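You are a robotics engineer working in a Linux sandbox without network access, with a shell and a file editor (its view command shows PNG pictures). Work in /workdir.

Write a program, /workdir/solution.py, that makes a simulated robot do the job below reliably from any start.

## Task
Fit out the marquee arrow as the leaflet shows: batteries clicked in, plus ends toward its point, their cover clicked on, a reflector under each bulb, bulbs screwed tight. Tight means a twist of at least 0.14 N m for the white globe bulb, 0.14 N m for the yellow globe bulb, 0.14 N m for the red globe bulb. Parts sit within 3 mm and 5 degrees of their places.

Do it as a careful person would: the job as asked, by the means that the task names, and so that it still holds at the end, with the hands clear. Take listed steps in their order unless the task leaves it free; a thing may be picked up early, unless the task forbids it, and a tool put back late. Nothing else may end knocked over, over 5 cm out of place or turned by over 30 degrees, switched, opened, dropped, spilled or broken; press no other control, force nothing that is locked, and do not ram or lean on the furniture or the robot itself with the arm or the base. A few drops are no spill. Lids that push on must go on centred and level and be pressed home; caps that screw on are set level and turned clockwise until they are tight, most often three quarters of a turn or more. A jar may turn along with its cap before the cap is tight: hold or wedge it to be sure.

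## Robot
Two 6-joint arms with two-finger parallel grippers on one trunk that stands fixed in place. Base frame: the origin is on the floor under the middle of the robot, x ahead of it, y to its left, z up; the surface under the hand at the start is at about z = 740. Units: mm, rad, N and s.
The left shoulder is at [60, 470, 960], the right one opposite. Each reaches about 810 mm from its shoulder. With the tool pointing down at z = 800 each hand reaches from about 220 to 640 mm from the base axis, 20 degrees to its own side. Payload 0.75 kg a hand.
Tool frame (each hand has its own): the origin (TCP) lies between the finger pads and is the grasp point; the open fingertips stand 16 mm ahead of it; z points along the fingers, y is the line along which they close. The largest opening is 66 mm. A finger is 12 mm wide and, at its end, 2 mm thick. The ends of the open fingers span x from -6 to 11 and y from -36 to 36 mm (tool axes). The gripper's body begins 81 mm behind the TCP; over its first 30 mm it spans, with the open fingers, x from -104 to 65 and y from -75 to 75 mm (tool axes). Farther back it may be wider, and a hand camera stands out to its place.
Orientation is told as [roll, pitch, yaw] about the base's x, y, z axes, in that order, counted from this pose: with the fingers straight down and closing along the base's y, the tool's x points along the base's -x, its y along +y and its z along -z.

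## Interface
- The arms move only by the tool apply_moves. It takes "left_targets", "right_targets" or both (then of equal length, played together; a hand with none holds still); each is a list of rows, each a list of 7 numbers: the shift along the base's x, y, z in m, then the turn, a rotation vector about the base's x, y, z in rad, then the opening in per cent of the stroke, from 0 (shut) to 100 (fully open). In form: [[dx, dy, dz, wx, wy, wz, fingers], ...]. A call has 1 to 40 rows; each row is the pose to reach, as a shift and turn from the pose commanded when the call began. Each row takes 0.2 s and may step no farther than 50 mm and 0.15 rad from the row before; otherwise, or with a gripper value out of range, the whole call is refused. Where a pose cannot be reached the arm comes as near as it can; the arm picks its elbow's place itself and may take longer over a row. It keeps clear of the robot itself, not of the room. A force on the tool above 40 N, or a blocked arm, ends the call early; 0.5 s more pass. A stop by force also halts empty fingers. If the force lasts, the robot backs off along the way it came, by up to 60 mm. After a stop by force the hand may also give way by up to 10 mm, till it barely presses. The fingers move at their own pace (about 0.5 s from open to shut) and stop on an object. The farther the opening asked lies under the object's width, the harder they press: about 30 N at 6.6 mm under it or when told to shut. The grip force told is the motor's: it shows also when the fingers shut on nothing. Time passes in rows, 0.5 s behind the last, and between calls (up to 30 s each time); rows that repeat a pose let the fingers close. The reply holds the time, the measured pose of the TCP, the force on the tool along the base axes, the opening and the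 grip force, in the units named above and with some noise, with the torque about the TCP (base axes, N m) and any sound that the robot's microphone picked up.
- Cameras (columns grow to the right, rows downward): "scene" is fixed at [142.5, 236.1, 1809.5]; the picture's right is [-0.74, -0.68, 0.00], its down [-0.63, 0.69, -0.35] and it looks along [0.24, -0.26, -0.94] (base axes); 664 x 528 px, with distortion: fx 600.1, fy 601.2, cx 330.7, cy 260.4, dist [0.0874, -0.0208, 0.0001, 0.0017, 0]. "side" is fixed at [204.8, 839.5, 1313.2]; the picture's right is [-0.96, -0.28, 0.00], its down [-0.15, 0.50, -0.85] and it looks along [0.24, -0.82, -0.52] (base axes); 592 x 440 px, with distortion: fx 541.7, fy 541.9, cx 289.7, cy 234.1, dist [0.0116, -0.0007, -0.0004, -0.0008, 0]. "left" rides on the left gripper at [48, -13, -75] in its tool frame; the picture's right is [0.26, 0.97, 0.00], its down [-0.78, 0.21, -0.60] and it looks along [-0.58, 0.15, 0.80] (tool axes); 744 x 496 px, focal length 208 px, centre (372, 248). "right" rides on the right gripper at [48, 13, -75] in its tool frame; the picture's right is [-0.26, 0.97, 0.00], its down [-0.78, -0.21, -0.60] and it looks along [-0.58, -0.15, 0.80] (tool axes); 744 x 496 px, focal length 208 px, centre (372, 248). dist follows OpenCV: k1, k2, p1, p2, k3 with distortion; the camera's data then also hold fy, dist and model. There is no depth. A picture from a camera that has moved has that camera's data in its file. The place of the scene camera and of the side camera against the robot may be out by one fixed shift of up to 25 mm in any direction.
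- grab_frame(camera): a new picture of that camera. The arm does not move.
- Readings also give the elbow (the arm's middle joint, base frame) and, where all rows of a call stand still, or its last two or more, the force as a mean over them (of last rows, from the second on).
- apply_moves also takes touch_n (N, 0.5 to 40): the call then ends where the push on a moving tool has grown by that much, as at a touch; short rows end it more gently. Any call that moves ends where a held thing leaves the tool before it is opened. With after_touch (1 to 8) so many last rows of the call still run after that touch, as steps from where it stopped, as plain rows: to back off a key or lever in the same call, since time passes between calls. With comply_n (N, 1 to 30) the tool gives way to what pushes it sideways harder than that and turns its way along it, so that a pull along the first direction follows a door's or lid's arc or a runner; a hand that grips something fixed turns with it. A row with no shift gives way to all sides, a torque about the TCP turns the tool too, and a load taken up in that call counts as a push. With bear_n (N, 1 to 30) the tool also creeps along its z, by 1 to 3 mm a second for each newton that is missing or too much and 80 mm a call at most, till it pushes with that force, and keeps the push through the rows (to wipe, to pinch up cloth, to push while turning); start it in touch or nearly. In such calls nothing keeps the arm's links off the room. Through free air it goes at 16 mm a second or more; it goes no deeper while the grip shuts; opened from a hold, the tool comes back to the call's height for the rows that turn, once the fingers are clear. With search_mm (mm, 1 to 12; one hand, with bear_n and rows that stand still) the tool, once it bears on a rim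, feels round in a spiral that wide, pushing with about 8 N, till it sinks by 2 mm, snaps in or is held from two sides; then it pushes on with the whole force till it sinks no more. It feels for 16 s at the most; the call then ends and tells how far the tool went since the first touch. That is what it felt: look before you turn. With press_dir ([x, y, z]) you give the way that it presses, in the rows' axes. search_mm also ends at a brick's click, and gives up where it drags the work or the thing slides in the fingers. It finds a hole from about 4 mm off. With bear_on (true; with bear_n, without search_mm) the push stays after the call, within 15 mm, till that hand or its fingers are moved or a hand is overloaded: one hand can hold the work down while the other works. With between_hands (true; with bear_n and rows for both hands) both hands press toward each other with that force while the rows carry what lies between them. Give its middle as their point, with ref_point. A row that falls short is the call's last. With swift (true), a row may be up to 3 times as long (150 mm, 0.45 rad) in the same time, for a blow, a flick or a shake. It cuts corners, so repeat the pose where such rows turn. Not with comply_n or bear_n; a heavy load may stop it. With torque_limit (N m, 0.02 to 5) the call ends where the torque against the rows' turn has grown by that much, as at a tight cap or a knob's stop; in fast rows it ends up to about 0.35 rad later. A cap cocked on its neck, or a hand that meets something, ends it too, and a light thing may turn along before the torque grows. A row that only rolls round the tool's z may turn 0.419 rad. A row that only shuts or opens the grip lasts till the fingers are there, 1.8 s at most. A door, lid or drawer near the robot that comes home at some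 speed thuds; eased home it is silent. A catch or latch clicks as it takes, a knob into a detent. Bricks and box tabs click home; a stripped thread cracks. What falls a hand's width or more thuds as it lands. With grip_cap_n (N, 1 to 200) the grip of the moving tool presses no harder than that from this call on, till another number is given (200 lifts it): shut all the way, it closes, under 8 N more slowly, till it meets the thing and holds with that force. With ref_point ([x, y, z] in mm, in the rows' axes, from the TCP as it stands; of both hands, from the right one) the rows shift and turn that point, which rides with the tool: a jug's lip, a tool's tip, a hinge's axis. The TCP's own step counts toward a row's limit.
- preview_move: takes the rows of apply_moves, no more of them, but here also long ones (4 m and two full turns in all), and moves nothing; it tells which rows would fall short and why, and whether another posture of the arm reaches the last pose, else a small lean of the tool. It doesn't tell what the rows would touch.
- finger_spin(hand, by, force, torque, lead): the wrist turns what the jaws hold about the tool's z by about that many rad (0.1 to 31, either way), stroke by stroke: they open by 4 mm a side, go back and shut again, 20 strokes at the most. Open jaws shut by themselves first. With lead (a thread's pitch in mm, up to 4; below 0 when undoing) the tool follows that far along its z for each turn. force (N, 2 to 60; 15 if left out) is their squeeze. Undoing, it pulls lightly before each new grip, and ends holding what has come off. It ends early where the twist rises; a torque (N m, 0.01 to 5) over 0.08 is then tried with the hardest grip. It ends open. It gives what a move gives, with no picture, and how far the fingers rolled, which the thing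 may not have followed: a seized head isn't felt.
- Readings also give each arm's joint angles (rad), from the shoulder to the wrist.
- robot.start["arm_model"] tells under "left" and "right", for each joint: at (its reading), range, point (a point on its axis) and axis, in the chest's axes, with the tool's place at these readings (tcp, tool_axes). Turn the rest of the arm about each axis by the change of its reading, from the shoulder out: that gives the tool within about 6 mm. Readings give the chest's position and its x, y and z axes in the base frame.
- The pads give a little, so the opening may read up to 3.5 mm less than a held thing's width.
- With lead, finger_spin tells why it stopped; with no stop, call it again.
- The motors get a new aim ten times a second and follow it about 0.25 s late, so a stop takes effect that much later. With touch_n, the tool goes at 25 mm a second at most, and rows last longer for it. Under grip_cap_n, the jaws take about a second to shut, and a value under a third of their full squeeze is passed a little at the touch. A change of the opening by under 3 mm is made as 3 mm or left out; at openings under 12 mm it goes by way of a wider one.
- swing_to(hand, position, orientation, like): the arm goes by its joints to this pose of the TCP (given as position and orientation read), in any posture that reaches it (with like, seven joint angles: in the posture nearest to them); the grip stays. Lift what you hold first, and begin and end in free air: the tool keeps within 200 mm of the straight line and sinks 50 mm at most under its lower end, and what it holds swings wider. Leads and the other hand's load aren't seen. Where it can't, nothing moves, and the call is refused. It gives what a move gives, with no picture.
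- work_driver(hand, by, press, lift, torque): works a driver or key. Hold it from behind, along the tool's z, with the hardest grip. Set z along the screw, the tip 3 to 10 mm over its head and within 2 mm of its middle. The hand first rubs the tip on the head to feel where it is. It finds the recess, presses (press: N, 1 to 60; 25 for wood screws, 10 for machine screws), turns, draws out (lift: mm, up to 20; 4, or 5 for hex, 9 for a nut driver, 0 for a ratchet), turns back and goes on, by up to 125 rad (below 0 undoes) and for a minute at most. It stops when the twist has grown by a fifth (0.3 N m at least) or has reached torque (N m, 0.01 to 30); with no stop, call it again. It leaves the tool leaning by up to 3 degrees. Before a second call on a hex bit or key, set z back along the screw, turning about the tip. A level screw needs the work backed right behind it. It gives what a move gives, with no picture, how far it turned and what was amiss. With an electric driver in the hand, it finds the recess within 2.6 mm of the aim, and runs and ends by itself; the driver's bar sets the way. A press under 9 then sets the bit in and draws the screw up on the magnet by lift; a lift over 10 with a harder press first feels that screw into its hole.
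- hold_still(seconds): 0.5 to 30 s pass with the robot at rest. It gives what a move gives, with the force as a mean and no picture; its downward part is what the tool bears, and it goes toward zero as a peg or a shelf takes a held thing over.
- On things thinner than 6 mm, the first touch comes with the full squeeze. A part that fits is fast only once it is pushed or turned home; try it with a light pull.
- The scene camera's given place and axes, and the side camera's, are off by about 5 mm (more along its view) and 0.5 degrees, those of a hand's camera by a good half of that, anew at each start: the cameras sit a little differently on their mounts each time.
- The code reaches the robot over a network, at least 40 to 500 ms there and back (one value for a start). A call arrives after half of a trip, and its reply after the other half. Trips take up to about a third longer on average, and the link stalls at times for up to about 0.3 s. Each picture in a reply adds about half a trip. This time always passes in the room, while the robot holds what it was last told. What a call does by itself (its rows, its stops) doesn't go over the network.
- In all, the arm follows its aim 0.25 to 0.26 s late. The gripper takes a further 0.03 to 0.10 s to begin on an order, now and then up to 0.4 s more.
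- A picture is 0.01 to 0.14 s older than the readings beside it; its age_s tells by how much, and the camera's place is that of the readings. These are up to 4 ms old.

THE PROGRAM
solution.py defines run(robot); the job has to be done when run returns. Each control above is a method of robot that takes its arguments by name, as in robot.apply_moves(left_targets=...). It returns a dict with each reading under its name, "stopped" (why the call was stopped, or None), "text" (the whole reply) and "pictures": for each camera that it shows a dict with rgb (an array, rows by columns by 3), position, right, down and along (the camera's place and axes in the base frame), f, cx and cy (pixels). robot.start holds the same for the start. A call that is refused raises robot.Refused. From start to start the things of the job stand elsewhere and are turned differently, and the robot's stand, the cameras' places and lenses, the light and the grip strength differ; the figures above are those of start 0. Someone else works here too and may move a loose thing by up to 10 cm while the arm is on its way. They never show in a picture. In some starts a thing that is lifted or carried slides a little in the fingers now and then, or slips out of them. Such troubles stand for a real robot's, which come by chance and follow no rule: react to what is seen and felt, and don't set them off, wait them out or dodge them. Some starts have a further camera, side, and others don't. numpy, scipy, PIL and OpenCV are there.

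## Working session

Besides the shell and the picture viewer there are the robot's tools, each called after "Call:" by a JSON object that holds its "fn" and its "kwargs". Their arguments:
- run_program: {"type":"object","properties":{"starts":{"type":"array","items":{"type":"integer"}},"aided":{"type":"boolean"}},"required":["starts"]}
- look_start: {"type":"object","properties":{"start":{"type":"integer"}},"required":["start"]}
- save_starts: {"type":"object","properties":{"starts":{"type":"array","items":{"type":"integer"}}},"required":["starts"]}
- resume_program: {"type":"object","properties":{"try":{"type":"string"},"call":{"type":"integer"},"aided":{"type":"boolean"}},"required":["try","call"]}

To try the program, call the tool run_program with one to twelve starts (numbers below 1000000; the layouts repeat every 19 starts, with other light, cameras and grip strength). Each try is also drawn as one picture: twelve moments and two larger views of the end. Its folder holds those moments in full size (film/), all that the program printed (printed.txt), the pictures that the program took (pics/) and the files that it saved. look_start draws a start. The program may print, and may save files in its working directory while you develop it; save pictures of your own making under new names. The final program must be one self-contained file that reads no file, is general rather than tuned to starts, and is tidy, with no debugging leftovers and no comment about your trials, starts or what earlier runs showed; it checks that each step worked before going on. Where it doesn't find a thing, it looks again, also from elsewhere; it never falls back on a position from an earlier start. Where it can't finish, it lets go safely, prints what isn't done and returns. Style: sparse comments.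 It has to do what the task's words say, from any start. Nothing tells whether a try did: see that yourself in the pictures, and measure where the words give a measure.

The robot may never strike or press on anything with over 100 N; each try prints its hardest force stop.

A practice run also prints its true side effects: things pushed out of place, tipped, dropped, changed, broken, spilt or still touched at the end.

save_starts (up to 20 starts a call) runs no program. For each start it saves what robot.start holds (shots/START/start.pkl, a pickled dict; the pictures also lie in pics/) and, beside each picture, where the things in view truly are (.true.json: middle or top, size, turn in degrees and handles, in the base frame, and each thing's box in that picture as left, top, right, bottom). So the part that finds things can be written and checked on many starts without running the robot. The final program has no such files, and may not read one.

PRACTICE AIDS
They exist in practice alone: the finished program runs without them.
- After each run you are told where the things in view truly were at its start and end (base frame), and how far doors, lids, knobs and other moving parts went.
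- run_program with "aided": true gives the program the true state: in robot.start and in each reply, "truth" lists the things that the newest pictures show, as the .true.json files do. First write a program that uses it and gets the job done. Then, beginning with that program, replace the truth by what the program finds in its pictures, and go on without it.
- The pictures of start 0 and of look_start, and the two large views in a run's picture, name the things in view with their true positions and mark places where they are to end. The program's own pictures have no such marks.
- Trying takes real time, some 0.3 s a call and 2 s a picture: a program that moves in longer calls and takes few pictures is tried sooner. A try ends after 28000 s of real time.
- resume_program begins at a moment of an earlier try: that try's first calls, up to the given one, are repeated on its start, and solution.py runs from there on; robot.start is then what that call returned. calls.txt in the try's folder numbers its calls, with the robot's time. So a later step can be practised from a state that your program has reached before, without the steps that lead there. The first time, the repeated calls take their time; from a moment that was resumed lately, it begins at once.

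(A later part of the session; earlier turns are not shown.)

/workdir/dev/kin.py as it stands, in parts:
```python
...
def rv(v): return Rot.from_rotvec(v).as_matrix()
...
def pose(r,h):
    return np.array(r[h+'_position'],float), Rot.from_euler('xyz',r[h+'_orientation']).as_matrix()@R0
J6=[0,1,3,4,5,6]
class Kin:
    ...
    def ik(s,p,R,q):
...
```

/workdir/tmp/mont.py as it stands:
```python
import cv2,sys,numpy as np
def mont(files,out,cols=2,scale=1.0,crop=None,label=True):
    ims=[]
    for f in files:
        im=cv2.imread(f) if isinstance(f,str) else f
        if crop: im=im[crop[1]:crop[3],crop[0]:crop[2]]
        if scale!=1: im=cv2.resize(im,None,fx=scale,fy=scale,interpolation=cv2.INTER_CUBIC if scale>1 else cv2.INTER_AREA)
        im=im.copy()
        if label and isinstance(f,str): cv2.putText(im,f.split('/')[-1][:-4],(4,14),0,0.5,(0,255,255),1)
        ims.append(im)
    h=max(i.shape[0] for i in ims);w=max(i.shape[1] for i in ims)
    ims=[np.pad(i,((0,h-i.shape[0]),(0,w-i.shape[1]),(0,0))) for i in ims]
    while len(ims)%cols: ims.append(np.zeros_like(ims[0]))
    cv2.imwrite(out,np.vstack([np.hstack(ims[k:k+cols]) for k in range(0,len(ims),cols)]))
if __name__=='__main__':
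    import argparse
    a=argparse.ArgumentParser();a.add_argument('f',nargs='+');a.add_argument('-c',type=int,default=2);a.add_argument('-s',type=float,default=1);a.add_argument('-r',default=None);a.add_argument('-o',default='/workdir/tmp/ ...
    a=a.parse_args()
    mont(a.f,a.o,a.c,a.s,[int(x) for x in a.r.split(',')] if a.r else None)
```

Call:
{"fn": "run_program", "kwargs": {"starts": [0,13], "aided": true}}

```text
start 0: the program ran to its end; ended at 341 s after 232 calls; force stops 0; side effects: none; picture: runs/003_start0/film.png
truly, at the start (base frame, mm): red marquee arrow middle [523.0, -23.0, 752.0], turned -95.0 degrees; silver reflector middle [457.0, 395.0, 752.0], turned 90.0 degrees; silver reflector middle [457.0, 317.0, 752.0], turned 90.0 degrees; silver reflector middle [458.0, 239.0, 752.0], turned 90.0 degrees; silver reflector middle [573.0, 343.0, 752.0], turned 12.0 degrees; silver reflector middle [587.0, 251.0, 752.0], turned -27.0 degrees; green battery middle [372.0, 386.0, 751.0], turned -90.0 degrees; green battery middle [372.0, 316.0, 751.0], turned 90.0 degrees; green battery middle [373.0, 246.0, 751.0], turned -90.0 degrees; battery cover middle [401.0, -355.0, 754.0], turned -90.0 degrees; white globe bulb middle [488.0, -395.0, 775.0], turned 90.0 degrees; white globe bulb middle [690.0, -273.0, 755.0], turned 143.0 degrees; yellow globe bulb middle [578.0, -429.0, 775.0], turned 90.0 degrees; yellow globe bulb middle [488.0, -315.0, 775.0], turned 90.0 degrees; red globe bulb middle [578.0, -355.0, 775.0], turned 90.0 degrees; bulb tray middle [488.0, -355.0, 749.0], turned -90.0 degrees
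truly, at the end (base frame, mm): red marquee arrow middle [523.0, -23.0, 752.0], turned -95.0 degrees; silver reflector middle [457.0, 395.0, 752.0], turned 90.0 degrees; silver reflector middle [457.0, 317.0, 752.0], turned 90.0 degrees; silver reflector middle [458.0, 239.0, 752.0], turned 90.0 degrees; silver reflector middle [573.0, 343.0, 752.0], turned 12.0 degrees; silver reflector middle [587.0, 251.0, 752.0], turned -27.0 degrees; green battery middle [372.0, 386.0, 751.0], turned -90.0 degrees; green battery middle [372.0, 316.0, 751.0], turned 90.0 degrees; green battery middle [373.0, 246.0, 751.0], turned -90.0 degrees; battery cover middle [401.0, -355.0, 754.0], turned -90.0 degrees; white globe bulb middle [488.0, -395.0, 775.0], turned 90.0 degrees; white globe bulb middle [690.0, -273.0, 755.0], turned 143.0 degrees; yellow globe bulb middle [578.0, -429.0, 775.0], turned 90.0 degrees; yellow globe bulb middle [488.0, -315.0, 775.0], turned 90.0 degrees; red globe bulb middle [578.0, -355.0, 775.0], turned 90.0 degrees; bulb tray middle [488.0, -355.0, 749.0], turned -90.0 degrees

start 13: the program ran to its end; ended at 281 s after 232 calls; force stops 0; side effects: none; picture: runs/003_start13/film.png
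truly, at the start (base frame, mm): red marquee arrow middle [527.0, -133.0, 752.0], turned -90.0 degrees; silver reflector middle [471.0, 300.0, 752.0], turned 90.0 degrees; silver reflector middle [471.0, 222.0, 752.0], turned 90.0 degrees; silver reflector middle [472.0, 144.0, 752.0], turned 90.0 degrees; silver reflector middle [566.0, 264.0, 752.0], turned 90.0 degrees; silver reflector middle [604.0, 181.0, 752.0], turned -35.0 degrees; green battery middle [386.0, 292.0, 751.0], turned -90.0 degrees; green battery middle [386.0, 222.0, 751.0], turned 90.0 degrees; green battery middle [387.0, 152.0, 751.0], turned -90.0 degrees; battery cover middle [399.0, -459.0, 754.0], turned -91.0 degrees; white globe bulb middle [485.0, -500.0, 775.0], turned 89.0 degrees; white globe bulb middle [681.0, -369.0, 755.0], turned 163.0 degrees; yellow globe bulb middle [575.0, -535.0, 775.0], turned 89.0 degrees; yellow globe bulb middle [486.0, -420.0, 775.0], turned 89.0 degrees; red globe bulb middle [576.0, -461.0, 775.0], turned 89.0 degrees; bulb tray middle [486.0, -460.0, 749.0], turned -91.0 degrees
truly, at the end (base frame, mm): red marquee arrow middle [527.0, -133.0, 752.0], turned -90.0 degrees; silver reflector middle [471.0, 300.0, 752.0], turned 90.0 degrees; silver reflector middle [471.0, 222.0, 752.0], turned 90.0 degrees; silver reflector middle [472.0, 144.0, 752.0], turned 90.0 degrees; silver reflector middle [566.0, 264.0, 752.0], turned 90.0 degrees; silver reflector middle [604.0, 181.0, 752.0], turned -35.0 degrees; green battery middle [386.0, 292.0, 751.0], turned -90.0 degrees; green battery middle [386.0, 222.0, 751.0], turned 90.0 degrees; green battery middle [387.0, 152.0, 751.0], turned -90.0 degrees; battery cover middle [399.0, -459.0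, 754.0], turned -91.0 degrees; white globe bulb middle [485.0, -500.0, 775.0], turned 89.0 degrees; white globe bulb middle [681.0, -369.0, 755.0], turned 163.0 degrees; yellow globe bulb middle [575.0, -535.0, 775.0], turned 89.0 degrees; yellow globe bulb middle [486.0, -420.0, 775.0], turned 89.0 degrees; red globe bulb middle [576.0, -461.0, 775.0], turned 89.0 degrees; bulb tray middle [486.0, -460.0, 749.0], turned -91.0 degrees
```

```bash
ls /workdir/runs; ls -la --time-style=full-iso /workdir/runs/*/log.pkl /workdir/runs/*/solution.py
```

```text
002_start0
003_start0
003_start13
-rw-r--r-- 1 agent agent 10717706 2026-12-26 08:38:04.227553374 +0000 /workdir/runs/002_start0/log.pkl
-rw-r--r-- 1 agent agent     1532 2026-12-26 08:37:43.826465941 +0000 /workdir/runs/002_start0/solution.py
-rw-r--r-- 1 agent agent 84359367 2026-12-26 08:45:56.663570641 +0000 /workdir/runs/003_start0/log.pkl
-rw-r--r-- 1 agent agent     1944 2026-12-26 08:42:01.449006065 +0000 /workdir/runs/003_start0/solution.py
-rw-r--r-- 1 agent agent 84358853 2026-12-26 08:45:31.439569719 +0000 /workdir/runs/003_start13/log.pkl
-rw-r--r-- 1 agent agent     1944 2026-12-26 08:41:59.308467463 +0000 /workdir/runs/003_start13/solution.py
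```

```bash
cd /workdir; cat > dev/an1.py <<'E'
import pickle,sys
from kin import *
import matplotlib; matplotlib.use('Agg'); import matplotlib.pyplot as plt
fig,ax=plt.subplots(4,6,figsize=(20,12))
row=0
for run in ['003_start0','003_start13']:
  D=pickle.load(open(f'/workdir/runs/{run}/log.pkl','rb')); st=D['start']
  for h in ['left','right']:
    K=Kin(st,h); qc=K.q0.copy(); qm=K.q0.copy(); out=[]
    for e in D['log']:
        if e['h']!=h: continue
        qs=[qc]
        for p,R in e['poses']: qs.append(K.ik(p,R,qs[-1])[0])
        last=qs[-1]-qs[-2]; qc=qs[-1]
        qr=np.array(e['r'][h+'_joint angles'])[J6]
        qm2=K.ik(*pose(e['r'],h),qr)[0]
        out.append(np.r_[qr-qc,last,qr-qm,e['tag']=='step',qm2-qr,qr]); qm=qr
    o=np.array(out)
    print(run,h,(o[:,19:25].std(0)*1000).round(2),(o[:,19:25].mean(0)*1000).round(2))
    for j in range(6):
        ax[row,j].scatter(np.sign(o[:,6+j])*np.sqrt(abs(o[:,6+j])),o[:,j]*1000,c=np.where(o[:,18]>0,'r','b'),s=10); ax[row,j].grid()
    row+=1
plt.tight_layout();plt.savefig('/workdir/tmp/a.png',dpi=80)
E
cd dev; python3 an1.py
```

```text
Traceback (most recent call last):
  File "/workdir/dev/an1.py", line 3, in <module>
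    import matplotlib; matplotlib.use('Agg'); import matplotlib.pyplot as plt
    ^^^^^^^^^^^^^^^^^
ModuleNotFoundError: No module named 'matplotlib'
```

```bash
cd /workdir/dev; pip list 2>/dev/null | head -40; which gcc g++ cc; cat > plot.py <<'E'
import cv2,numpy as np
def panel(series,w=300,h=220,title=''):
    im=np.full((h,w,3),255,np.uint8)
    X=np.concatenate([np.asarray(s[0],float) for s in series]);Y=np.concatenate([np.asarray(s[1],float) for s in series])
    x0,x1,y0,y1=X.min(),X.max()+1e-9,Y.min(),Y.max()+1e-9
    f=lambda x,y:(int(8+(x-x0)/(x1-x0)*(w-16)),int(h-14-(y-y0)/(y1-y0)*(h-30)))
    cv2.line(im,f(x0,0),f(x1,0),(200,200,200));cv2.line(im,f(0,y0),f(0,y1),(200,200,200))
    cols=[(255,0,0),(0,0,255),(0,150,0),(0,150,200),(150,0,150),(0,0,0)]
    for k,s in enumerate(series):
        P=[f(x,y) for x,y in zip(s[0],s[1])]
        for p in P: cv2.circle(im,p,2,cols[k%6],-1)
        if len(s)>2: cv2.polylines(im,[np.array(P)],False,cols[k%6])
    cv2.putText(im,'%s y[%.3g,%.3g]'%(title,y0,y1),(2,11),0,0.4,(0,0,0));cv2.putText(im,'x[%.3g,%.3g]'%(x0,x1),(2,h-3),0,0.4,(0,0,0))
    cv2.rectangle(im,(0,0),(w-1,h-1),(0,0,0));return im
def grid(P,cols,out='/workdir/tmp/a.png'):
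    P=list(P)
    while len(P)%cols:P.append(np.zeros_like(P[0]))
    cv2.imwrite(out,np.vstack([np.hstack(P[k:k+cols]) for k in range(0,len(P),cols)]))
E
python3 - <<'E'
s=open('an1.py').read()
s=s.replace("import matplotlib; matplotlib.use('Agg'); import matplotlib.pyplot as plt\nfig,ax=plt.subplots(4,6,figsize=(20,12))","from plot import *\nP=[]")
s=s[:s.index("        ax[row,j]")]+"""        x=np.sign(o[:,6+j])*np.sqrt(abs(o[:,6+j])); m=o[:,18]>0
        P.append(panel([(x[~m],o[~m,j]*1000),(x[m],o[m,j]*1000)],260,200,title=f'{h} j{j}'))
grid(P,6)
"""
open('an1.py','w').write(s)
E
python3 an1.py
```

```text
003_start0 left [0.71 0.94 1.4  0.9  1.2  1.06] [ 0.02  0.01  0.13 -0.02 -0.21  0.13]
003_start0 right [0.7  0.73 0.95 0.76 1.18 1.06] [ 0.07 -0.05 -0.02 -0.18  0.06  0.31]
003_start13 left [0.68 0.73 1.2  0.97 1.1  1.07] [-0.23 -0.1   0.03 -0.21  0.34  0.04]
003_start13 right [0.6  0.79 1.21 0.92 1.32 1.08] [-0.13 -0.16  0.15  0.01 -0.21  0.09]which: no gcc in (/usr/local/sbin:/usr/local/bin:/usr/sbin:/usr/bin:/sbin:/bin)
which: no g++ in (/usr/local/sbin:/usr/local/bin:/usr/sbin:/usr/bin:/sbin:/bin)
which: no cc in (/usr/local/sbin:/usr/local/bin:/usr/sbin:/usr/bin:/sbin:/bin)
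```

View /workdir/tmp/a.png

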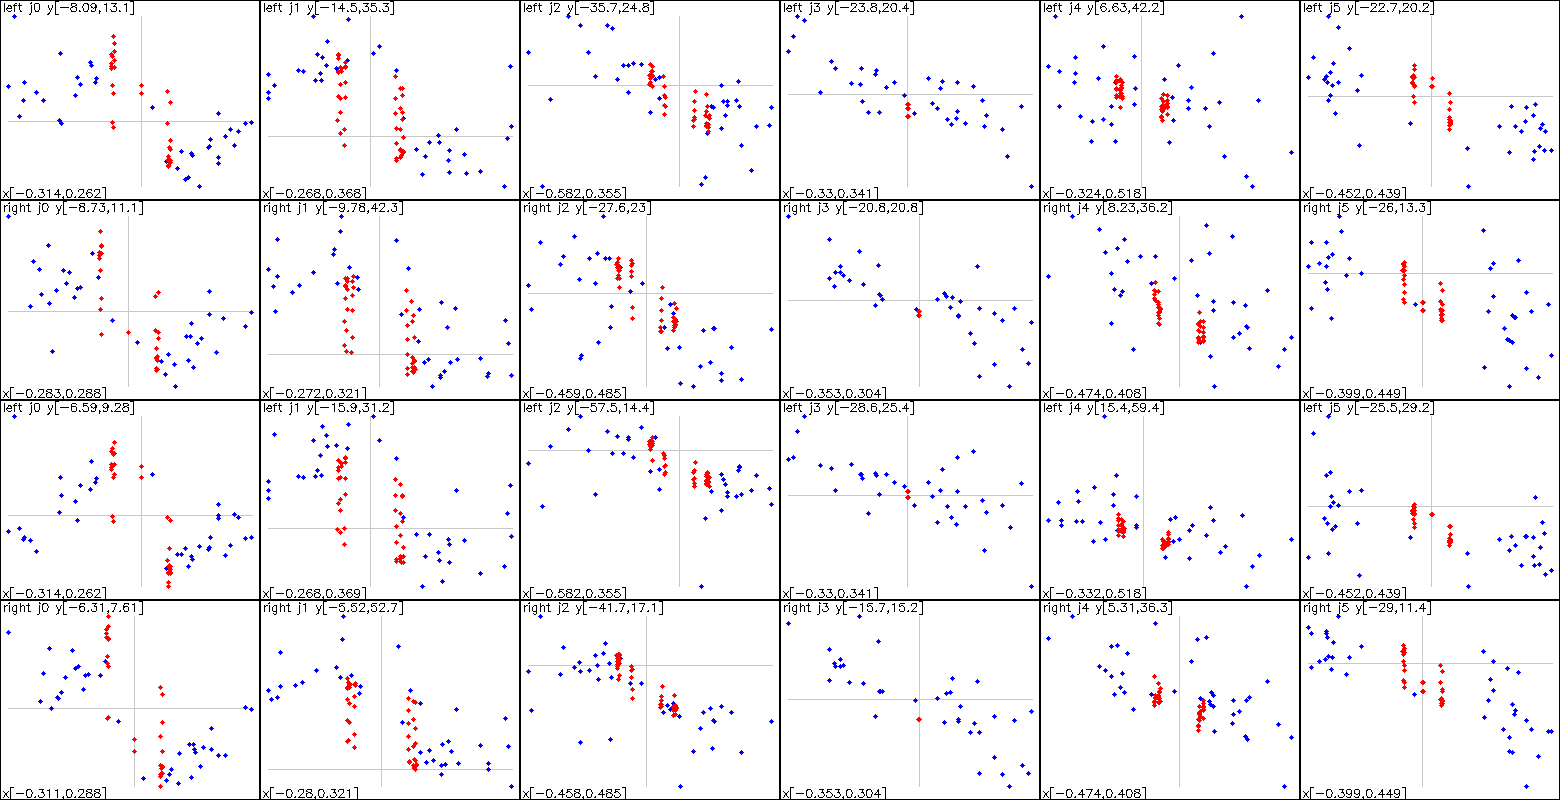

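```bash
cd /workdir/dev; cat > an2.py <<'E'
import pickle,sys
from kin import *
np.set_printoptions(linewidth=200,suppress=True,precision=1)
D=pickle.load(open(f'/workdir/runs/003_start0/log.pkl','rb')); st=D['start']
h='left'
K=Kin(st,h); qc=K.q0.copy()
L=[e for e in D['log'] if e['h']==h]
for k,e in enumerate(L):
    qs=[qc]
    for p,R in e['poses']: qs.append(K.ik(p,R,qs[-1])[0])
    last=qs[-1]-qs[-2]; qc=qs[-1]
    pm,Rm=pose(e['r'],h)
    qr=np.array(e['r'][h+'_joint angles'])[J6]
    qm=K.ik(pm,Rm,qr)[0]
    if e['tag']=='step' and k<80:
        print(e['poses'][-1][0],pm-e['poses'][-1][0],'dqc',last*1000,'err',(qm-qc)*1000,'F',e['r'][h+'_wrist_force'])
    elif 'pics' in e and k<14:
        c=e['pics'][h]
        print('settle',Rm.T@(c['position']-pm),(Rm.T@c['along'])*1000,'F',e['r'][h+'_wrist_force'], (qm-qc)*1000)
E
python3 an2.py
```

```text
settle [ 48.4 -12.9 -74.1] [-575.8  151.3  803.4] F [0.3, -1.2, 3.3] [  2.3 -10.   -8.1 -16.2  31.   16.9]
settle [ 48.5 -12.9 -74.8] [-578.4  150.7  801.8] F [-9.6, 10.3, -1.3] [-3.1  3.4  0.1  2.5 21.8  4.4]
settle [ 48.4 -13.5 -74.6] [-577.6  153.2  801.7] F [8.7, -8.7, -3.5] [-5.5 19.4  3.1 -4.8 22.1 -7.7]
settle [ 48.3 -13.1 -75.3] [-577.2  150.   802.8] F [6.9, -3.5, -1.9] [ 2.9 20.4  2.7 -0.1 21.7  8.5]
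settle [ 48.1 -12.8 -75.2] [-575.4  154.   803.3] F [5.9, -5.2, -2.4] [ -5.8  17.7 -11.   -5.4  27.   -7.1]
settle [ 47.5 -12.6 -75.1] [-578.   152.8  801.8] F [-7.5, 7.3, -0.7] [ 2.5  3.  -4.4  9.6 24.8  2.1]
settle [ 48.6 -12.9 -74.5] [-575.5  149.6  804. ] F [9.6, -6.2, -1.6] [ 0.1 25.5 -5.8 -6.5 20.1  5.4]
settle [ 48.4 -12.5 -74.9] [-577.   154.8  801.9] F [9.5, -6.2, -2.7] [ -3.3  22.4  -3.6   7.1  18.7 -15.3]
settle [ 48.8 -12.  -74.7] [-579.3  152.9  800.7] F [4.6, -6.2, -1.6] [ -0.2  18.9 -14.5  20.3  28.2 -20.9]
settle [ 47.6 -13.3 -74.7] [-572.5  149.3  806.2] F [-5.7, 5.0, 0.9] [  5.3 -14.1  25.8  -4.    5.2   2.9]
settle [ 48.3 -13.  -74.7] [-578.2  152.4  801.6] F [-6.1, 8.0, 1.1] [-5.9 -6.9 18.4  5.  15.8 -1.5]
settle [ 48.6 -12.5 -75.1] [-573.8  154.3  804.4] F [6.9, -7.6, -2.6] [  7.5  28.4 -15.7  -3.4  26.9  -8.7]
settle [ 49.3 -11.  -72.2] [-574.   158.   803.4] F [0.4, -1.3, 2.8] [ -1.6 -10.7   1.8  15.8  15.7  -8.2]
settle [ 48.8 -12.9 -74.1] [-580.7  149.4  800.3] F [6.6, -6.0, -2.0] [ 3.2 19.2 -8.2  1.9 32.1  3.4]
[423. 150. 850.] [-7.5  1.9 -7.3] dqc [ -4.1   7.  -12.5  -0.    5.5  -4.1] err [ 9.6 14.3  1.9 -5.8 23.1  2.7] F [-1.9, 0.8, -2.1]
[426. 150. 850.] [-6.6  1.8 -3.9] dqc [ -4.1   7.  -12.6  -0.    5.6  -4.1] err [ 8.5  7.3  1.6 -6.1 24.   7.8] F [-4.8, 3.5, -1.3]
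[429. 150. 850.] [-6.4  1.6 -0.9] dqc [ -4.    7.1 -12.8  -0.    5.7  -4. ] err [ 8.7  0.5  2.7 -6.7 24.7  5.3] F [-5.1, 4.1, -1.0]
[432. 150. 850.] [-5.5  1.2  1.5] dqc [ -4.    7.2 -12.9  -0.    5.7  -4. ] err [ 7.7 -3.2  0.5 -5.7 25.8  4.8] F [-6.8, 4.9, 0.0]
[435. 150. 850.] [-6.3  0.9  1.2] dqc [ -4.    7.3 -13.1  -0.    5.8  -4. ] err [ 9.1 -4.1  3.2 -5.7 23.9  6.3] F [-6.0, 5.5, 0.8]
[432. 150. 850.] [-2.5  0.9  1.1] dqc [ 4.  -7.3 13.1  0.  -5.8  4. ] err [  4.3   3.8 -10.7  -6.4  27.7   0.8] F [1.6, -1.2, 1.9]
[429. 150. 850.] [-1.6  2.7 -2.3] dqc [ 4.  -7.2 12.9  0.  -5.7  4. ] err [  0.2  10.4 -10.   -6.   25.4  -2.5] F [5.7, -3.6, -0.3]
[426. 150. 850.] [ 0.4  3.5 -4.3] dqc [ 4.  -7.1 12.8  0.  -5.7  4. ] err [ -3.4  17.7 -15.8  -6.9  25.9  -4.7] F [5.6, -4.5, 0.2]
[423. 150. 850.] [ 0.1  4.9 -7.6] dqc [ 4.1 -7.  12.6  0.  -5.6  4.1] err [ -5.5  24.5 -15.5  -6.   27.4  -7.3] F [7.9, -5.5, -2.1]
[420. 150. 850.] [-0.4  5.  -7.6] dqc [ 4.1 -7.  12.5  0.  -5.5  4.1] err [ -5.7  22.3 -11.3  -4.2  24.2  -8.1] F [7.3, -5.9, -2.7]
[417. 150. 850.] [-0.2  4.6 -7.4] dqc [ 4.2 -6.9 12.3  0.  -5.4  4.2] err [ -5.4  23.2 -13.6  -4.1  25.6  -7.9] F [7.5, -5.8, -2.7]
[414. 150. 850.] [-0.4  4.9 -5.8] dqc [ 4.2 -6.8 12.1  0.  -5.3  4.2] err [ -5.3  19.2 -12.2  -4.6  27.5  -7.6] F [7.6, -5.9, -2.9]
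[417. 150. 850.] [-3.7  5.1 -5.8] dqc [ -4.2   6.8 -12.1  -0.    5.3  -4.2] err [-1.3 11.7  1.1 -3.9 22.4 -3.9] F [0.1, -0.3, -1.5]
[420. 150. 850.] [-6.1  4.7 -4.4] dqc [ -4.2   6.9 -12.3  -0.    5.4  -4.2] err [ 2.6  4.9  8.1 -3.9 22.2  0. ] F [-3.1, 1.6, -1.7]
[420. 153. 850.] [-5.6  1.3 -4.1] dqc [-4.7 -6.1 10.9 -0.  -4.8 -4.7] err [ 7.4 10.3 -2.7 -4.4 24.1  6.1] F [2.1, -2.5, -1.1]
[420. 156. 850.] [-3.9 -0.1 -3.9] dqc [-4.7 -6.1 10.8 -0.  -4.7 -4.7] err [  7.   16.2 -14.1  -3.8  28.8   5.4] F [6.3, -4.8, -0.6]
[420. 159. 850.] [-4.4  0.1 -5.6] dqc [-4.8 -6.  10.6 -0.  -4.7 -4.8] err [  6.7  19.5 -13.5  -2.   28.6   2.2] F [6.2, -6.5, -2.5]
[420. 162. 850.] [-4.8  0.4 -6.3] dqc [-4.8 -5.9 10.5 -0.  -4.6 -4.8] err [ 6.8 19.1 -9.9 -2.1 25.4  2.5] F [6.8, -6.5, -2.0]
[420. 165. 850.] [-4.7 -0.1 -6.1] dqc [-4.8 -5.9 10.4 -0.  -4.5 -4.8] err [  8.1  19.  -10.5  -3.7  24.5   4.5] F [6.1, -5.0, -2.2]
[420. 162. 850.] [-5.1  3.7 -6. ] dqc [  4.8   5.9 -10.4   0.    4.5   4.8] err [ 2.3 12.7  0.4 -3.3 23.5 -1.5] F [-0.9, -0.5, -3.1]
[420. 159. 850.] [-3.9  5.5 -4.4] dqc [  4.8   5.9 -10.5   0.    4.6   4.8] err [-2.3  7.6  3.3 -3.  22.9 -6.2] F [-3.3, 3.4, -1.1]
[420. 156. 850.] [-2.9  6.6 -2. ] dqc [  4.8   6.  -10.6   0.    4.7   4.8] err [-5.   0.4  7.  -4.  20.7 -6.5] F [-4.0, 4.3, -1.2]
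[420. 153. 850.] [-3.   6.2  0.2] dqc [  4.7   6.1 -10.8   0.    4.7   4.7] err [-4.  -4.6  7.7 -4.3 21.4 -5.3] F [-5.0, 4.7, 0.9]
[420. 150. 850.] [-2.2  5.6  1. ] dqc [  4.7   6.1 -10.9   0.    4.8   4.7] err [-4.2 -4.6  4.6 -4.  21.7 -6.6] F [-5.9, 5.8, 0.1]
[420. 147. 850.] [-2.7  5.4  1.7] dqc [  4.6   6.2 -11.1   0.    4.9   4.6] err [-3.2 -6.4  5.3 -3.8 22.8 -5.7] F [-5.7, 5.2, -0.5]
[420. 144. 850.] [-2.   5.6  1.1] dqc [  4.6   6.3 -11.2   0.    4.9   4.6] err [-4.7 -4.7  4.6 -2.9 21.2 -7.6] F [-5.6, 5.5, -0.3]
[420. 147. 850.] [-1.5  2.2  1.7] dqc [-4.6 -6.3 11.2 -0.  -4.9 -4.6] err [ 0.3  1.7 -9.2 -4.3 27.1  0. ] F [-1.3, 2.3, 2.0]
[420. 150. 850.] [-2.2 -0.4  0.2] dqc [-4.6 -6.2 11.1 -0.  -4.9 -4.6] err [  5.3   7.6 -14.3  -4.3  26.2   5. ] F [3.1, -3.3, 0.8]
[420. 150. 853.] [-3.1  0.5 -2.8] dqc [-0.  -4.5 -3.1 -0.   7.6  0. ] err [  4.4  12.2 -11.2  -2.4  25.1   3.3] F [1.7, -2.8, -1.6]
[420. 150. 856.] [-4.1  1.5 -5.8] dqc [-0.  -4.4 -3.2 -0.   7.6  0. ] err [ 4.7 17.1 -8.6 -3.6 25.3  4. ] F [2.6, -2.8, -2.1]
[420. 150. 859.] [-5.2  2.4 -8.4] dqc [-0.  -4.3 -3.4 -0.   7.7  0. ] err [ 4.4 20.  -4.1 -2.4 23.6  3.1] F [2.8, -3.9, -2.5]
[420. 150. 862.] [-6.2  3.7 -9.6] dqc [-0.  -4.3 -3.5 -0.   7.7  0. ] err [ 4.5 20.2  0.3 -4.3 24.7  4.7] F [0.4, -1.1, -4.0]
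[420. 150. 865.] [ -6.5   3.5 -10.7] dqc [-0.  -4.2 -3.6 -0.   7.8  0. ] err [ 5.2 21.3  2.3 -4.2 21.5  5.4] F [1.0, -0.3, -4.3]
[420. 150. 862.] [-6.   3.3 -7.5] dqc [ 0.   4.2  3.6  0.  -7.8 -0. ] err [ 4.5 16.1 -0.4 -3.3 25.9  3.4] F [2.5, -2.3, -2.4]
[420. 150. 859.] [-4.3  2.  -4.2] dqc [ 0.   4.3  3.5  0.  -7.7 -0. ] err [ 3.6 12.3 -6.  -2.  26.2  3.2] F [2.0, -2.8, -2.4]
[420. 150. 856.] [-3.4  1.3 -1.6] dqc [ 0.   4.3  3.4  0.  -7.7 -0. ] err [ 3.9  7.6 -7.4 -3.1 25.1  3. ] F [1.2, -1.8, 0.1]
[420. 150. 853.] [-2.4  0.7  1.7] dqc [ 0.   4.4  3.2  0.  -7.6 -0. ] err [  3.3   3.7 -12.6  -2.9  30.    2.4] F [0.8, -0.5, 0.2]
[420. 150. 850.] [-1.9 -0.2  3.6] dqc [ 0.   4.5  3.1  0.  -7.6 -0. ] err [  4.2  -0.2 -12.9  -3.3  27.8   3.5] F [1.9, -1.2, 0.5]
[420. 150. 847.] [-1.2 -0.6  6.4] dqc [ 0.   4.5  3.   0.  -7.6 -0. ] err [  4.   -5.1 -14.6  -3.7  29.4   3.6] F [-0.4, -1.0, 2.1]
[420. 150. 844.] [-1.4 -0.3  6.6] dqc [ 0.   4.6  2.9  0.  -7.5 -0. ] err [  3.8  -6.6 -12.6  -3.7  29.    3.4] F [-0.7, -1.8, 2.3]
[420. 150. 847.] [-2.2  0.6  3. ] dqc [-0.  -4.6 -2.9 -0.   7.5  0. ] err [ 3.3 -1.7 -8.  -3.3 24.4  2.7] F [0.1, 0.7, 2.0]
[420. 150. 850.] [-3.3  1.3 -0.1] dqc [-0.  -4.5 -3.  -0.   7.6  0. ] err [ 3.6  3.  -4.7 -2.9 22.9  2.8] F [-0.9, 0.2, 0.4]
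```

```bash
cd /workdir/dev; cat > cam.py <<'E'
import numpy as np,cv2
class Cam:
    def __init__(s,d,p=None,R=None):
        s.rgb=d['rgb']; s.f=d['f']; s.fy=d.get('fy',d['f']); s.cx=d['cx']; s.cy=d['cy']
        s.dist=np.array(d['dist'],float) if 'dist' in d else None
        s.p=np.array(d['position'],float) if p is None else p
        if R is None:
            U,_,V=np.linalg.svd(np.array([d['right'],d['down'],d['along']]).T); R=U@V
        s.R=R
    def proj(s,P):
        Q=(np.asarray(P,float)-s.p)@s.R
        z=np.maximum(Q[...,2],1e-3); x=Q[...,0]/z; y=Q[...,1]/z
        if s.dist is not None:
            k1,k2,p1,p2,k3=s.dist; r=np.minimum(x*x+y*y,2); g=1+r*(k1+r*(k2+r*k3))
            x,y=x*g+2*p1*x*y+p2*(r+2*x*x),y*g+p1*(r+2*y*y)+2*p2*x*y
        return np.stack([s.f*x+s.cx,s.fy*y+s.cy],-1)
    def rect(s,o,ex,ey,nx,ny):
        P=o+np.arange(nx)[None,:,None]*ex+np.arange(ny)[:,None,None]*ey
        uv=s.proj(P).astype(np.float32)
        return cv2.remap(s.rgb,uv[...,0],uv[...,1],cv2.INTER_CUBIC)
E
python3 - <<'E'
import pickle,sys
sys.path.insert(0,'../tmp')
from cam import *
from mont import mont
out=[]
for i,c in [(13,(527,-133)),(10,(575,41))]:
    s=pickle.load(open(f'../shots/{i}/start.pkl','rb'))
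    C=Cam(s['pictures']['scene'])
    k=0.8
    im=C.rect(np.array([c[0]+400,c[1]+600,750.]),np.array([0,-k,0]),np.array([-k,0,0]),1500,850)[...,::-1].copy()
    for y in range(0,1201,50): cv2.line(im,(int(y/k),0),(int(y/k),850),(255,255,0) if y==600 else (200,100,0),1)
    for x in range(0,681,50): cv2.line(im,(0,int(x/k)),(1500,int(x/k)),(255,255,0) if x==400 else (200,100,0),1)
    out.append(im)
mont(out,'../tmp/a.png',1)
E
```

```text
(no output)
```

View /workdir/tmp/a.png

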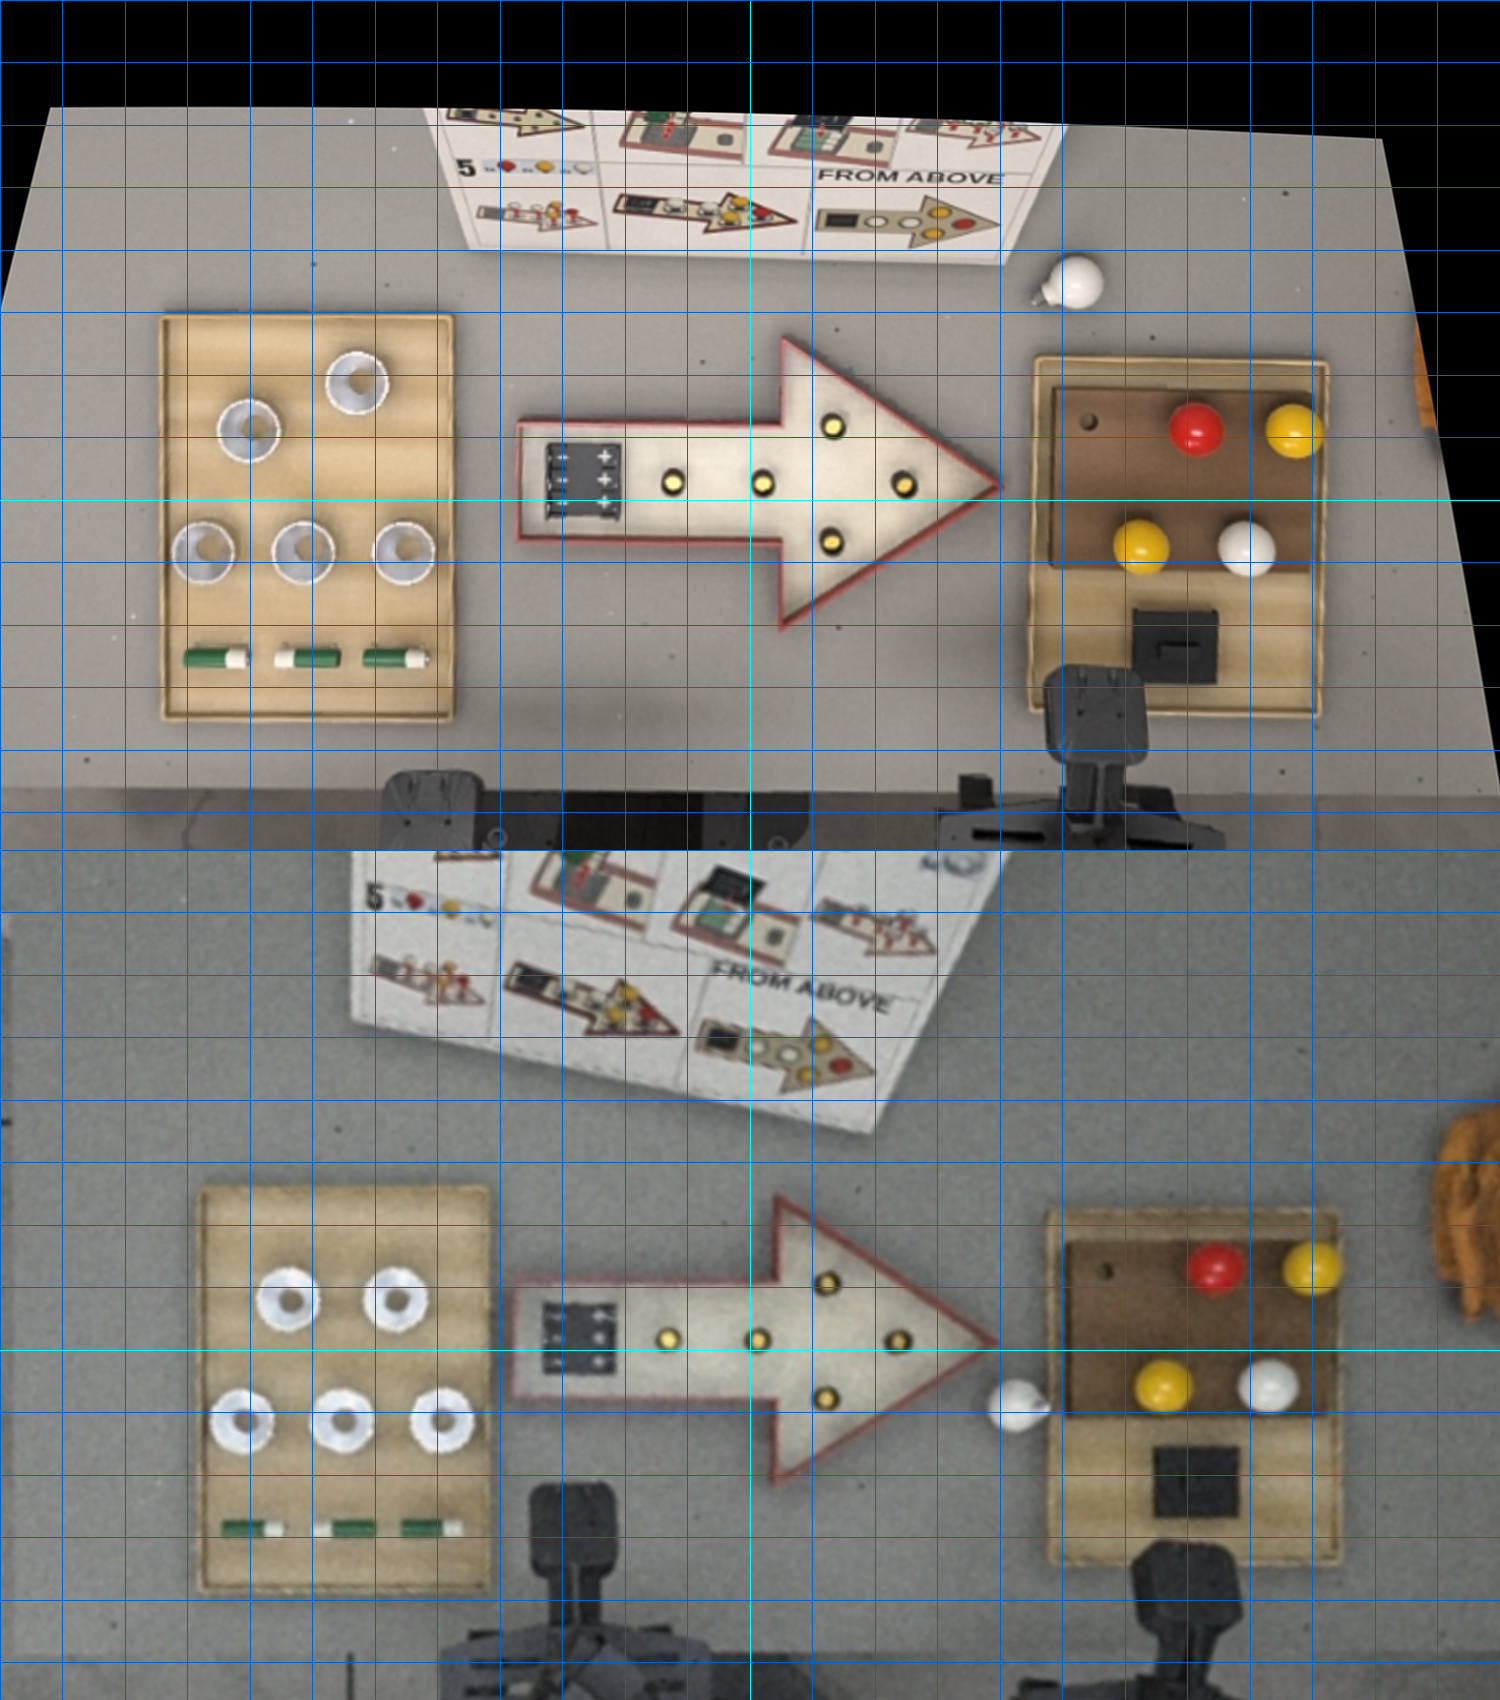

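```bash
cd /workdir/dev; cat > edge.py <<'E'
import numpy as np,cv2
from kin import *
from cam import Cam
from scipy.optimize import least_squares,minimize
def samp(img,uv):
    uv=np.asarray(uv,np.float32); sh=uv.shape[:-1]; uv=uv.reshape(-1,sh[-1] if len(sh)>1 else 1,2)
    o=cv2.remap(img,uv[...,0],uv[...,1],cv2.INTER_LINEAR,borderMode=cv2.BORDER_REPLICATE)
    return o.reshape(sh+img.shape[2:])
def find(feat,uv,n,L,bias=0.5):
    s=np.arange(-L-1,L+1.01,0.5); t=np.stack([-n[:,1],n[:,0]],1)
    pr=sum(samp(feat,uv[:,None]+s[None,:,None]*n[:,None]+k*t[:,None]) for k in(-1,0,1))/3
    g=(pr[:,:-2]-pr[:,2:]); s=s[1:-1]
    g=cv2.GaussianBlur(g,(5,1),1.0)
    k=np.argmax(g[:,1:-1]*(1-bias*(s[1:-1]/L)**2),1)+1; i=np.arange(len(k))
    a,b,c=g[i,k-1],g[i,k],g[i,k+1]
    ok=(b>=a)&(b>=c)
    return s[k]+0.5*np.clip(0.5*(a-c)/np.minimum(a-2*b+c,-1e-6),-1,1),b*ok
def inset(P,t):
    d=np.roll(P,-1,0)-P; d/=np.linalg.norm(d,axis=1)[:,None]; n=np.stack([-d[:,1],d[:,0]],1); m=np.roll(n,1,0)
    return P+t*(n+m)/(1+(n*m).sum(1))[:,None]
G0=dict(ut=-190,uh=19,up=190,ws=48,wh=115,t=3,H=25,hf=4)
def outline(g): return np.array([[g['ut'],-g['ws']],[g['uh'],-g['ws']],[g['uh'],-g['wh']],[g['up'],0],[g['uh'],g['wh']],[g['uh'],g['ws']],[g['ut'],g['ws']]],float)
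def wall_edges(g,c,side=None,step=5):
    O=outline(g);I=inset(O,g['t']);O0=outline(G0);X=[];T=[];N=[];S=[]
    for k in range(7):
        a,b=O[k],O[(k+1)%7]; L=np.linalg.norm(O0[(k+1)%7]-O0[k]); d=(b-a)/np.linalg.norm(b-a); n=np.array([d[1],-d[0]])
        f=np.arange(6,L-6,step)[:,None]/L; p=a+f*(b-a)
        e=(c[:2]-a)@n if side is None else side[k]; S.append(e)
        for off,z,sg in((0,0 if e>0 else g['H'],1),(-g['t'],g['hf'] if e<-g['t'] else g['H'],-1)):
            X.append(np.c_[p+off*n,np.full(len(p),z)]);T.append(np.tile(np.r_[d,0],(len(p),1)));N.append(np.tile(np.r_[sg*n,0],(len(p),1)))
    return np.vstack(X),np.vstack(T),np.vstack(N),S
def normals(C,X,T,N):
    uv=C.proj(X);t=C.proj(X+T*.1)-uv;t/=np.linalg.norm(t,axis=1)[:,None]+1e-12
    n=np.stack([t[:,1],-t[:,0]],1);n*=np.sign(((C.proj(X+N*.1)-uv)*n).sum(1))[:,None]
    h,w=C.rgb.shape[:2]
    ok=(uv[:,0]>4)&(uv[:,0]<w-5)&(uv[:,1]>4)&(uv[:,1]<h-5)&((X-C.p)@C.R[:,2]>20)
    return uv,n,ok
def redness(rgb):
    f=rgb.astype(np.float32); return f[...,0]-2*f[...,1]+f[...,2]
def moved(C,x):
    D=Cam.__new__(Cam);D.__dict__.update(C.__dict__);D.p=C.p+x[:3];D.R=rv(x[3:]/200)@C.R;return D
def fit_arrow(C,g,Ls=(30,20,12,8,5,3,3)):
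    red=redness(C.rgb); dark=cv2.dilate((cv2.blur(C.rgb,(3,3)).max(2)<62).astype(np.uint8),np.ones((7,7),np.uint8))
    x=np.zeros(6)
    for L in Ls:
        D=moved(C,x);X,T,N,S=wall_edges(g,D.p);uv,n,ok=normals(D,X,T,N)
        idx=np.where(ok)[0]
        if len(idx)<10: return None
        o,st=find(red,uv[idx],n[idx],L); m=uv[idx]+o[:,None]*n[idx]
        k=(st>8)&(samp(dark,m)==0); idx=idx[k];m=m[k]
        if len(idx)<10: return None
        f=lambda x:np.r_[((moved(C,x).proj(X[idx])-m)*n[idx]).sum(1),x*0.03]
        r=least_squares(f,x,loss='cauchy',f_scale=max(L/6,0.4));x=r.x
    res=r.fun[:-6]
    return dict(C=moved(C,x),x=x,idx=idx,m=m,n=n[idx],S=S,res=res)
E
cat > an3.py <<'E'
import pickle,sys
from edge import *
sys.path.insert(0,'../tmp');from mont import mont
np.set_printoptions(linewidth=200,suppress=True,precision=1)
out=[];fits=[]
for run,c,yaw in [('003_start0',(523,-23),-95),('003_start13',(527,-133),-90)]:
  D=pickle.load(open(f'/workdir/runs/{run}/log.pkl','rb'))
  Ra=rv([0,0,np.radians(yaw)]);pa=np.array([*c,740.])
  for e in D['log']:
    if 'pics' not in e: continue
    h=e['h'];C=Cam(e['pics'][h]);C.p=Ra.T@(C.p-pa);C.R=Ra.T@C.R
    F=fit_arrow(C,G0)
    if F is None: continue
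    F.update(run=run,h=h,Ra=Ra,pa=pa,C0=C,r=e['r'],w=e['w'],start={k:v for k,v in D['start'].items() if k!='pictures'});fits.append(F)
    if len(fits)%12==1:
        print(run,h,len(F['idx']),(abs(F['res'])<1).sum(),np.median(abs(F['res'])).round(2),Ra@F['x'][:3],np.degrees(Ra@F['x'][3:]/200))
        im=C.rgb[...,::-1].copy();X=wall_edges(G0,F['C'].p)[0]
        for p in F['C'].proj(X[(X-F['C'].p)@F['C'].R[:,2]>20]): cv2.circle(im,(int(p[0]),int(p[1])),1,(0,255,0),-1)
        out.append(im)
pickle.dump(fits,open('fits.pkl','wb'))
mont(out[::2][:6],'../tmp/a.png',3,0.7)
E
time python3 an3.py
```

```text
003_start0 left 153 148 0.08 [-0.1  2.7  9.8] [ 0.3  0.7 -2.6]
003_start0 left 153 129 0.18 [ 6.8 11.3 22.3] [ 0.3  5.4 -1.9]
003_start0 left 187 155 0.13 [1.7 1.9 8.1] [ 0.3  1.7 -2.5]
003_start0 right 192 145 0.42 [ 2.  -3.3  5.4] [ 2.   3.9 -3.1]
003_start0 right 163 122 0.38 [-0.9 -7.4 -0.9] [ 2.5  2.6 -2.6]
003_start0 right 239 204 0.4 [ 1.  -6.8 -6. ] [ 3.2  2.6 -2.6]
003_start13 left 115 109 0.19 [-5.  -3.3  6.5] [-1.2 -1.2  3.2]
003_start13 left 97 75 0.26 [-10.5 -29.2  14.7] [1.3 0.2 5.1]
003_start13 left 176 139 0.42 [-14.2  -7.6   9.7] [-1.1 -0.6  3.7]
003_start13 right 183 154 0.2 [ 6.3 -5.4  9.4] [-1.9  2.6 -0.8]
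003_start13 right 128 115 0.22 [ 2.1 -1.2 21.3] [-3.5  4.7 -1.3]
003_start13 right 173 151 0.21 [ 0.6 -3.6 -1.1] [-1.1  0.4 -0.9]
real	0m9.655s
user	0m8.970s
sys	0m0.660s
```

View /workdir/tmp/a.png

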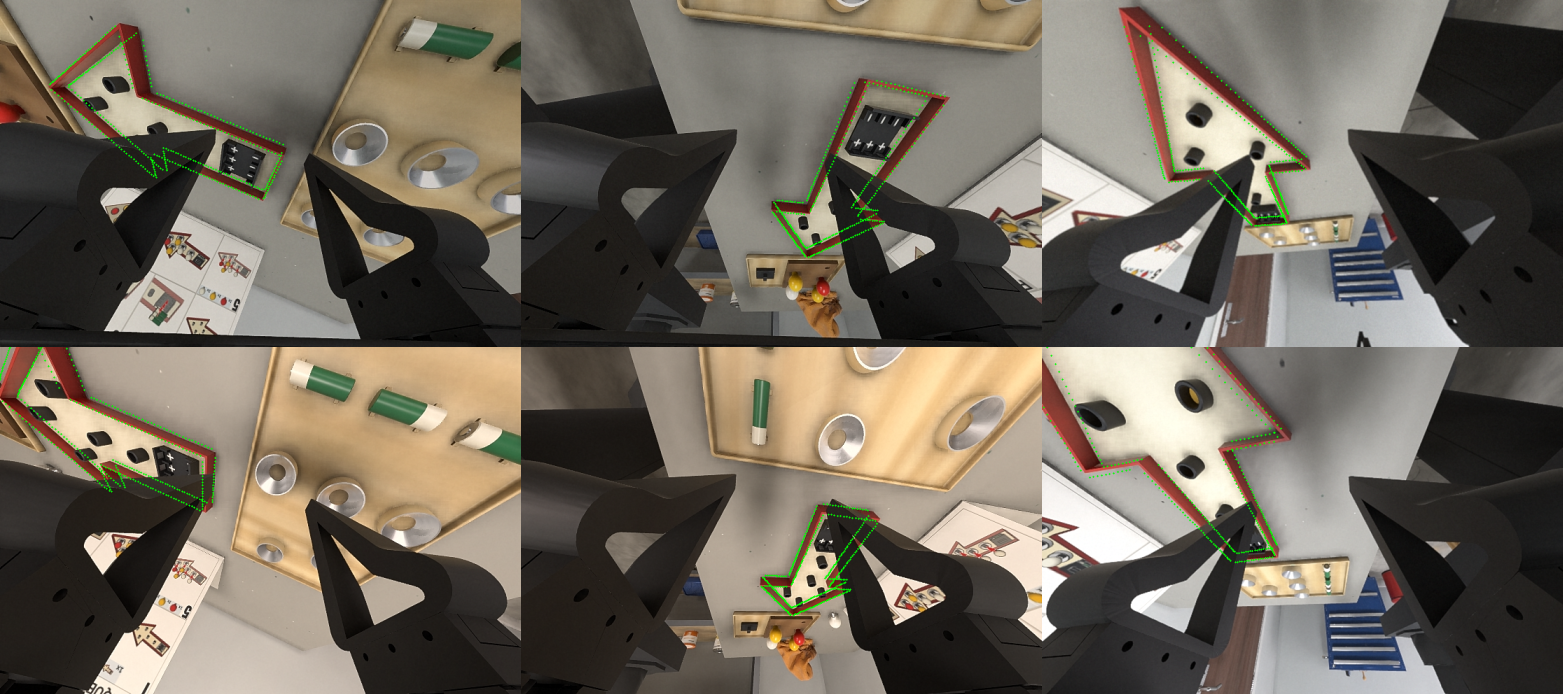

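```bash
cd /workdir/dev; cat > an4.py <<'E'
import pickle,sys
from edge import *
import edge
np.set_printoptions(linewidth=200,suppress=True,precision=2)
fits=pickle.load(open('fits.pkl','rb'))
g=dict(G0,hf=8,dcx=-0.5,dcy=-0.5,df=0); keys=['ut','uh','up','ws','wh','t','hf','H','dcx','dcy','df']
def setc(C,g): C.cx=372+g['dcx'];C.cy=248+g['dcy'];C.f=C.fy=208.2+g['df']
for it in range(6):
    H=np.zeros((len(keys),)*2);b=np.zeros(len(keys));allr=[]
    for F in fits:
        C=F['C'] if it else F['C0'];setc(C,g)
        G=fit_arrow(C,g,(20,12,8,5,3) if it<3 else (4,3))
        if G is None: continue
        F.update(G);D=F['C']
        def f(gg,x):
            E=moved(D,x);setc(E,gg)
            return ((E.proj(wall_edges(gg,None,F['S'])[0][F['idx']])-F['m'])*F['n']).sum(1)
        r=f(g,np.zeros(6));w=1/(1+(r/(1.0 if it<2 else .4))**2)
        Jx=np.array([(f(g,np.eye(6)[k]*1e-3)-r)/1e-3 for k in range(6)]).T
        Jg=np.array([(f(dict(g,**{k:g[k]+1e-3}),np.zeros(6))-r)/1e-3 for k in keys]).T
        A=np.linalg.inv(Jx.T@(w[:,None]*Jx)+1e-6*np.eye(6));B=Jg.T@(w[:,None]*Jx)
        H+=Jg.T@(w[:,None]*Jg)-B@A@B.T;b+=Jg.T@(w*r)-B@A@(Jx.T@(w*r));allr+=list(r)
    for k,v in (('ut',-190),('up',190)): i=keys.index(k);H[i,i]+=1e6;b[i]+=1e6*(g[k]-v)
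    d=-np.linalg.solve(H,b)
    for k,v in zip(keys,d): g[k]+=v
    print(np.median(np.abs(allr)).round(3),{k:round(float(v),2) for k,v in g.items()})
pickle.dump(fits,open('fits2.pkl','wb'))
E
time python3 an4.py
```

```text
0.206 {'ut': -190.0, 'uh': 16.78, 'up': 190.0, 'ws': 47.29, 'wh': 114.74, 't': 2.69, 'H': 21.85, 'hf': 5.11, 'dcx': -0.44, 'dcy': -0.84, 'df': -0.4}
0.165 {'ut': -190.0, 'uh': 15.67, 'up': 190.0, 'ws': 46.99, 'wh': 114.72, 't': 2.63, 'H': 20.37, 'hf': 3.72, 'dcx': -0.48, 'dcy': -0.13, 'df': 0.13}
0.119 {'ut': -190.0, 'uh': 15.37, 'up': 190.0, 'ws': 46.94, 'wh': 114.74, 't': 2.66, 'H': 20.05, 'hf': 3.47, 'dcx': -0.53, 'dcy': -0.01, 'df': 0.19}
0.105 {'ut': -190.0, 'uh': 15.26, 'up': 190.0, 'ws': 46.92, 'wh': 114.75, 't': 2.68, 'H': 19.93, 'hf': 3.38, 'dcx': -0.52, 'dcy': -0.02, 'df': 0.06}
0.102 {'ut': -190.0, 'uh': 15.22, 'up': 190.0, 'ws': 46.92, 'wh': 114.74, 't': 2.7, 'H': 19.88, 'hf': 3.34, 'dcx': -0.52, 'dcy': -0.02, 'df': -0.0}
0.101 {'ut': -190.0, 'uh': 15.21, 'up': 190.0, 'ws': 46.93, 'wh': 114.75, 't': 2.7, 'H': 19.86, 'hf': 3.33, 'dcx': -0.49, 'dcy': -0.05, 'df': -0.02}
real	0m31.390s
user	0m31.258s
sys	0m0.301s
```

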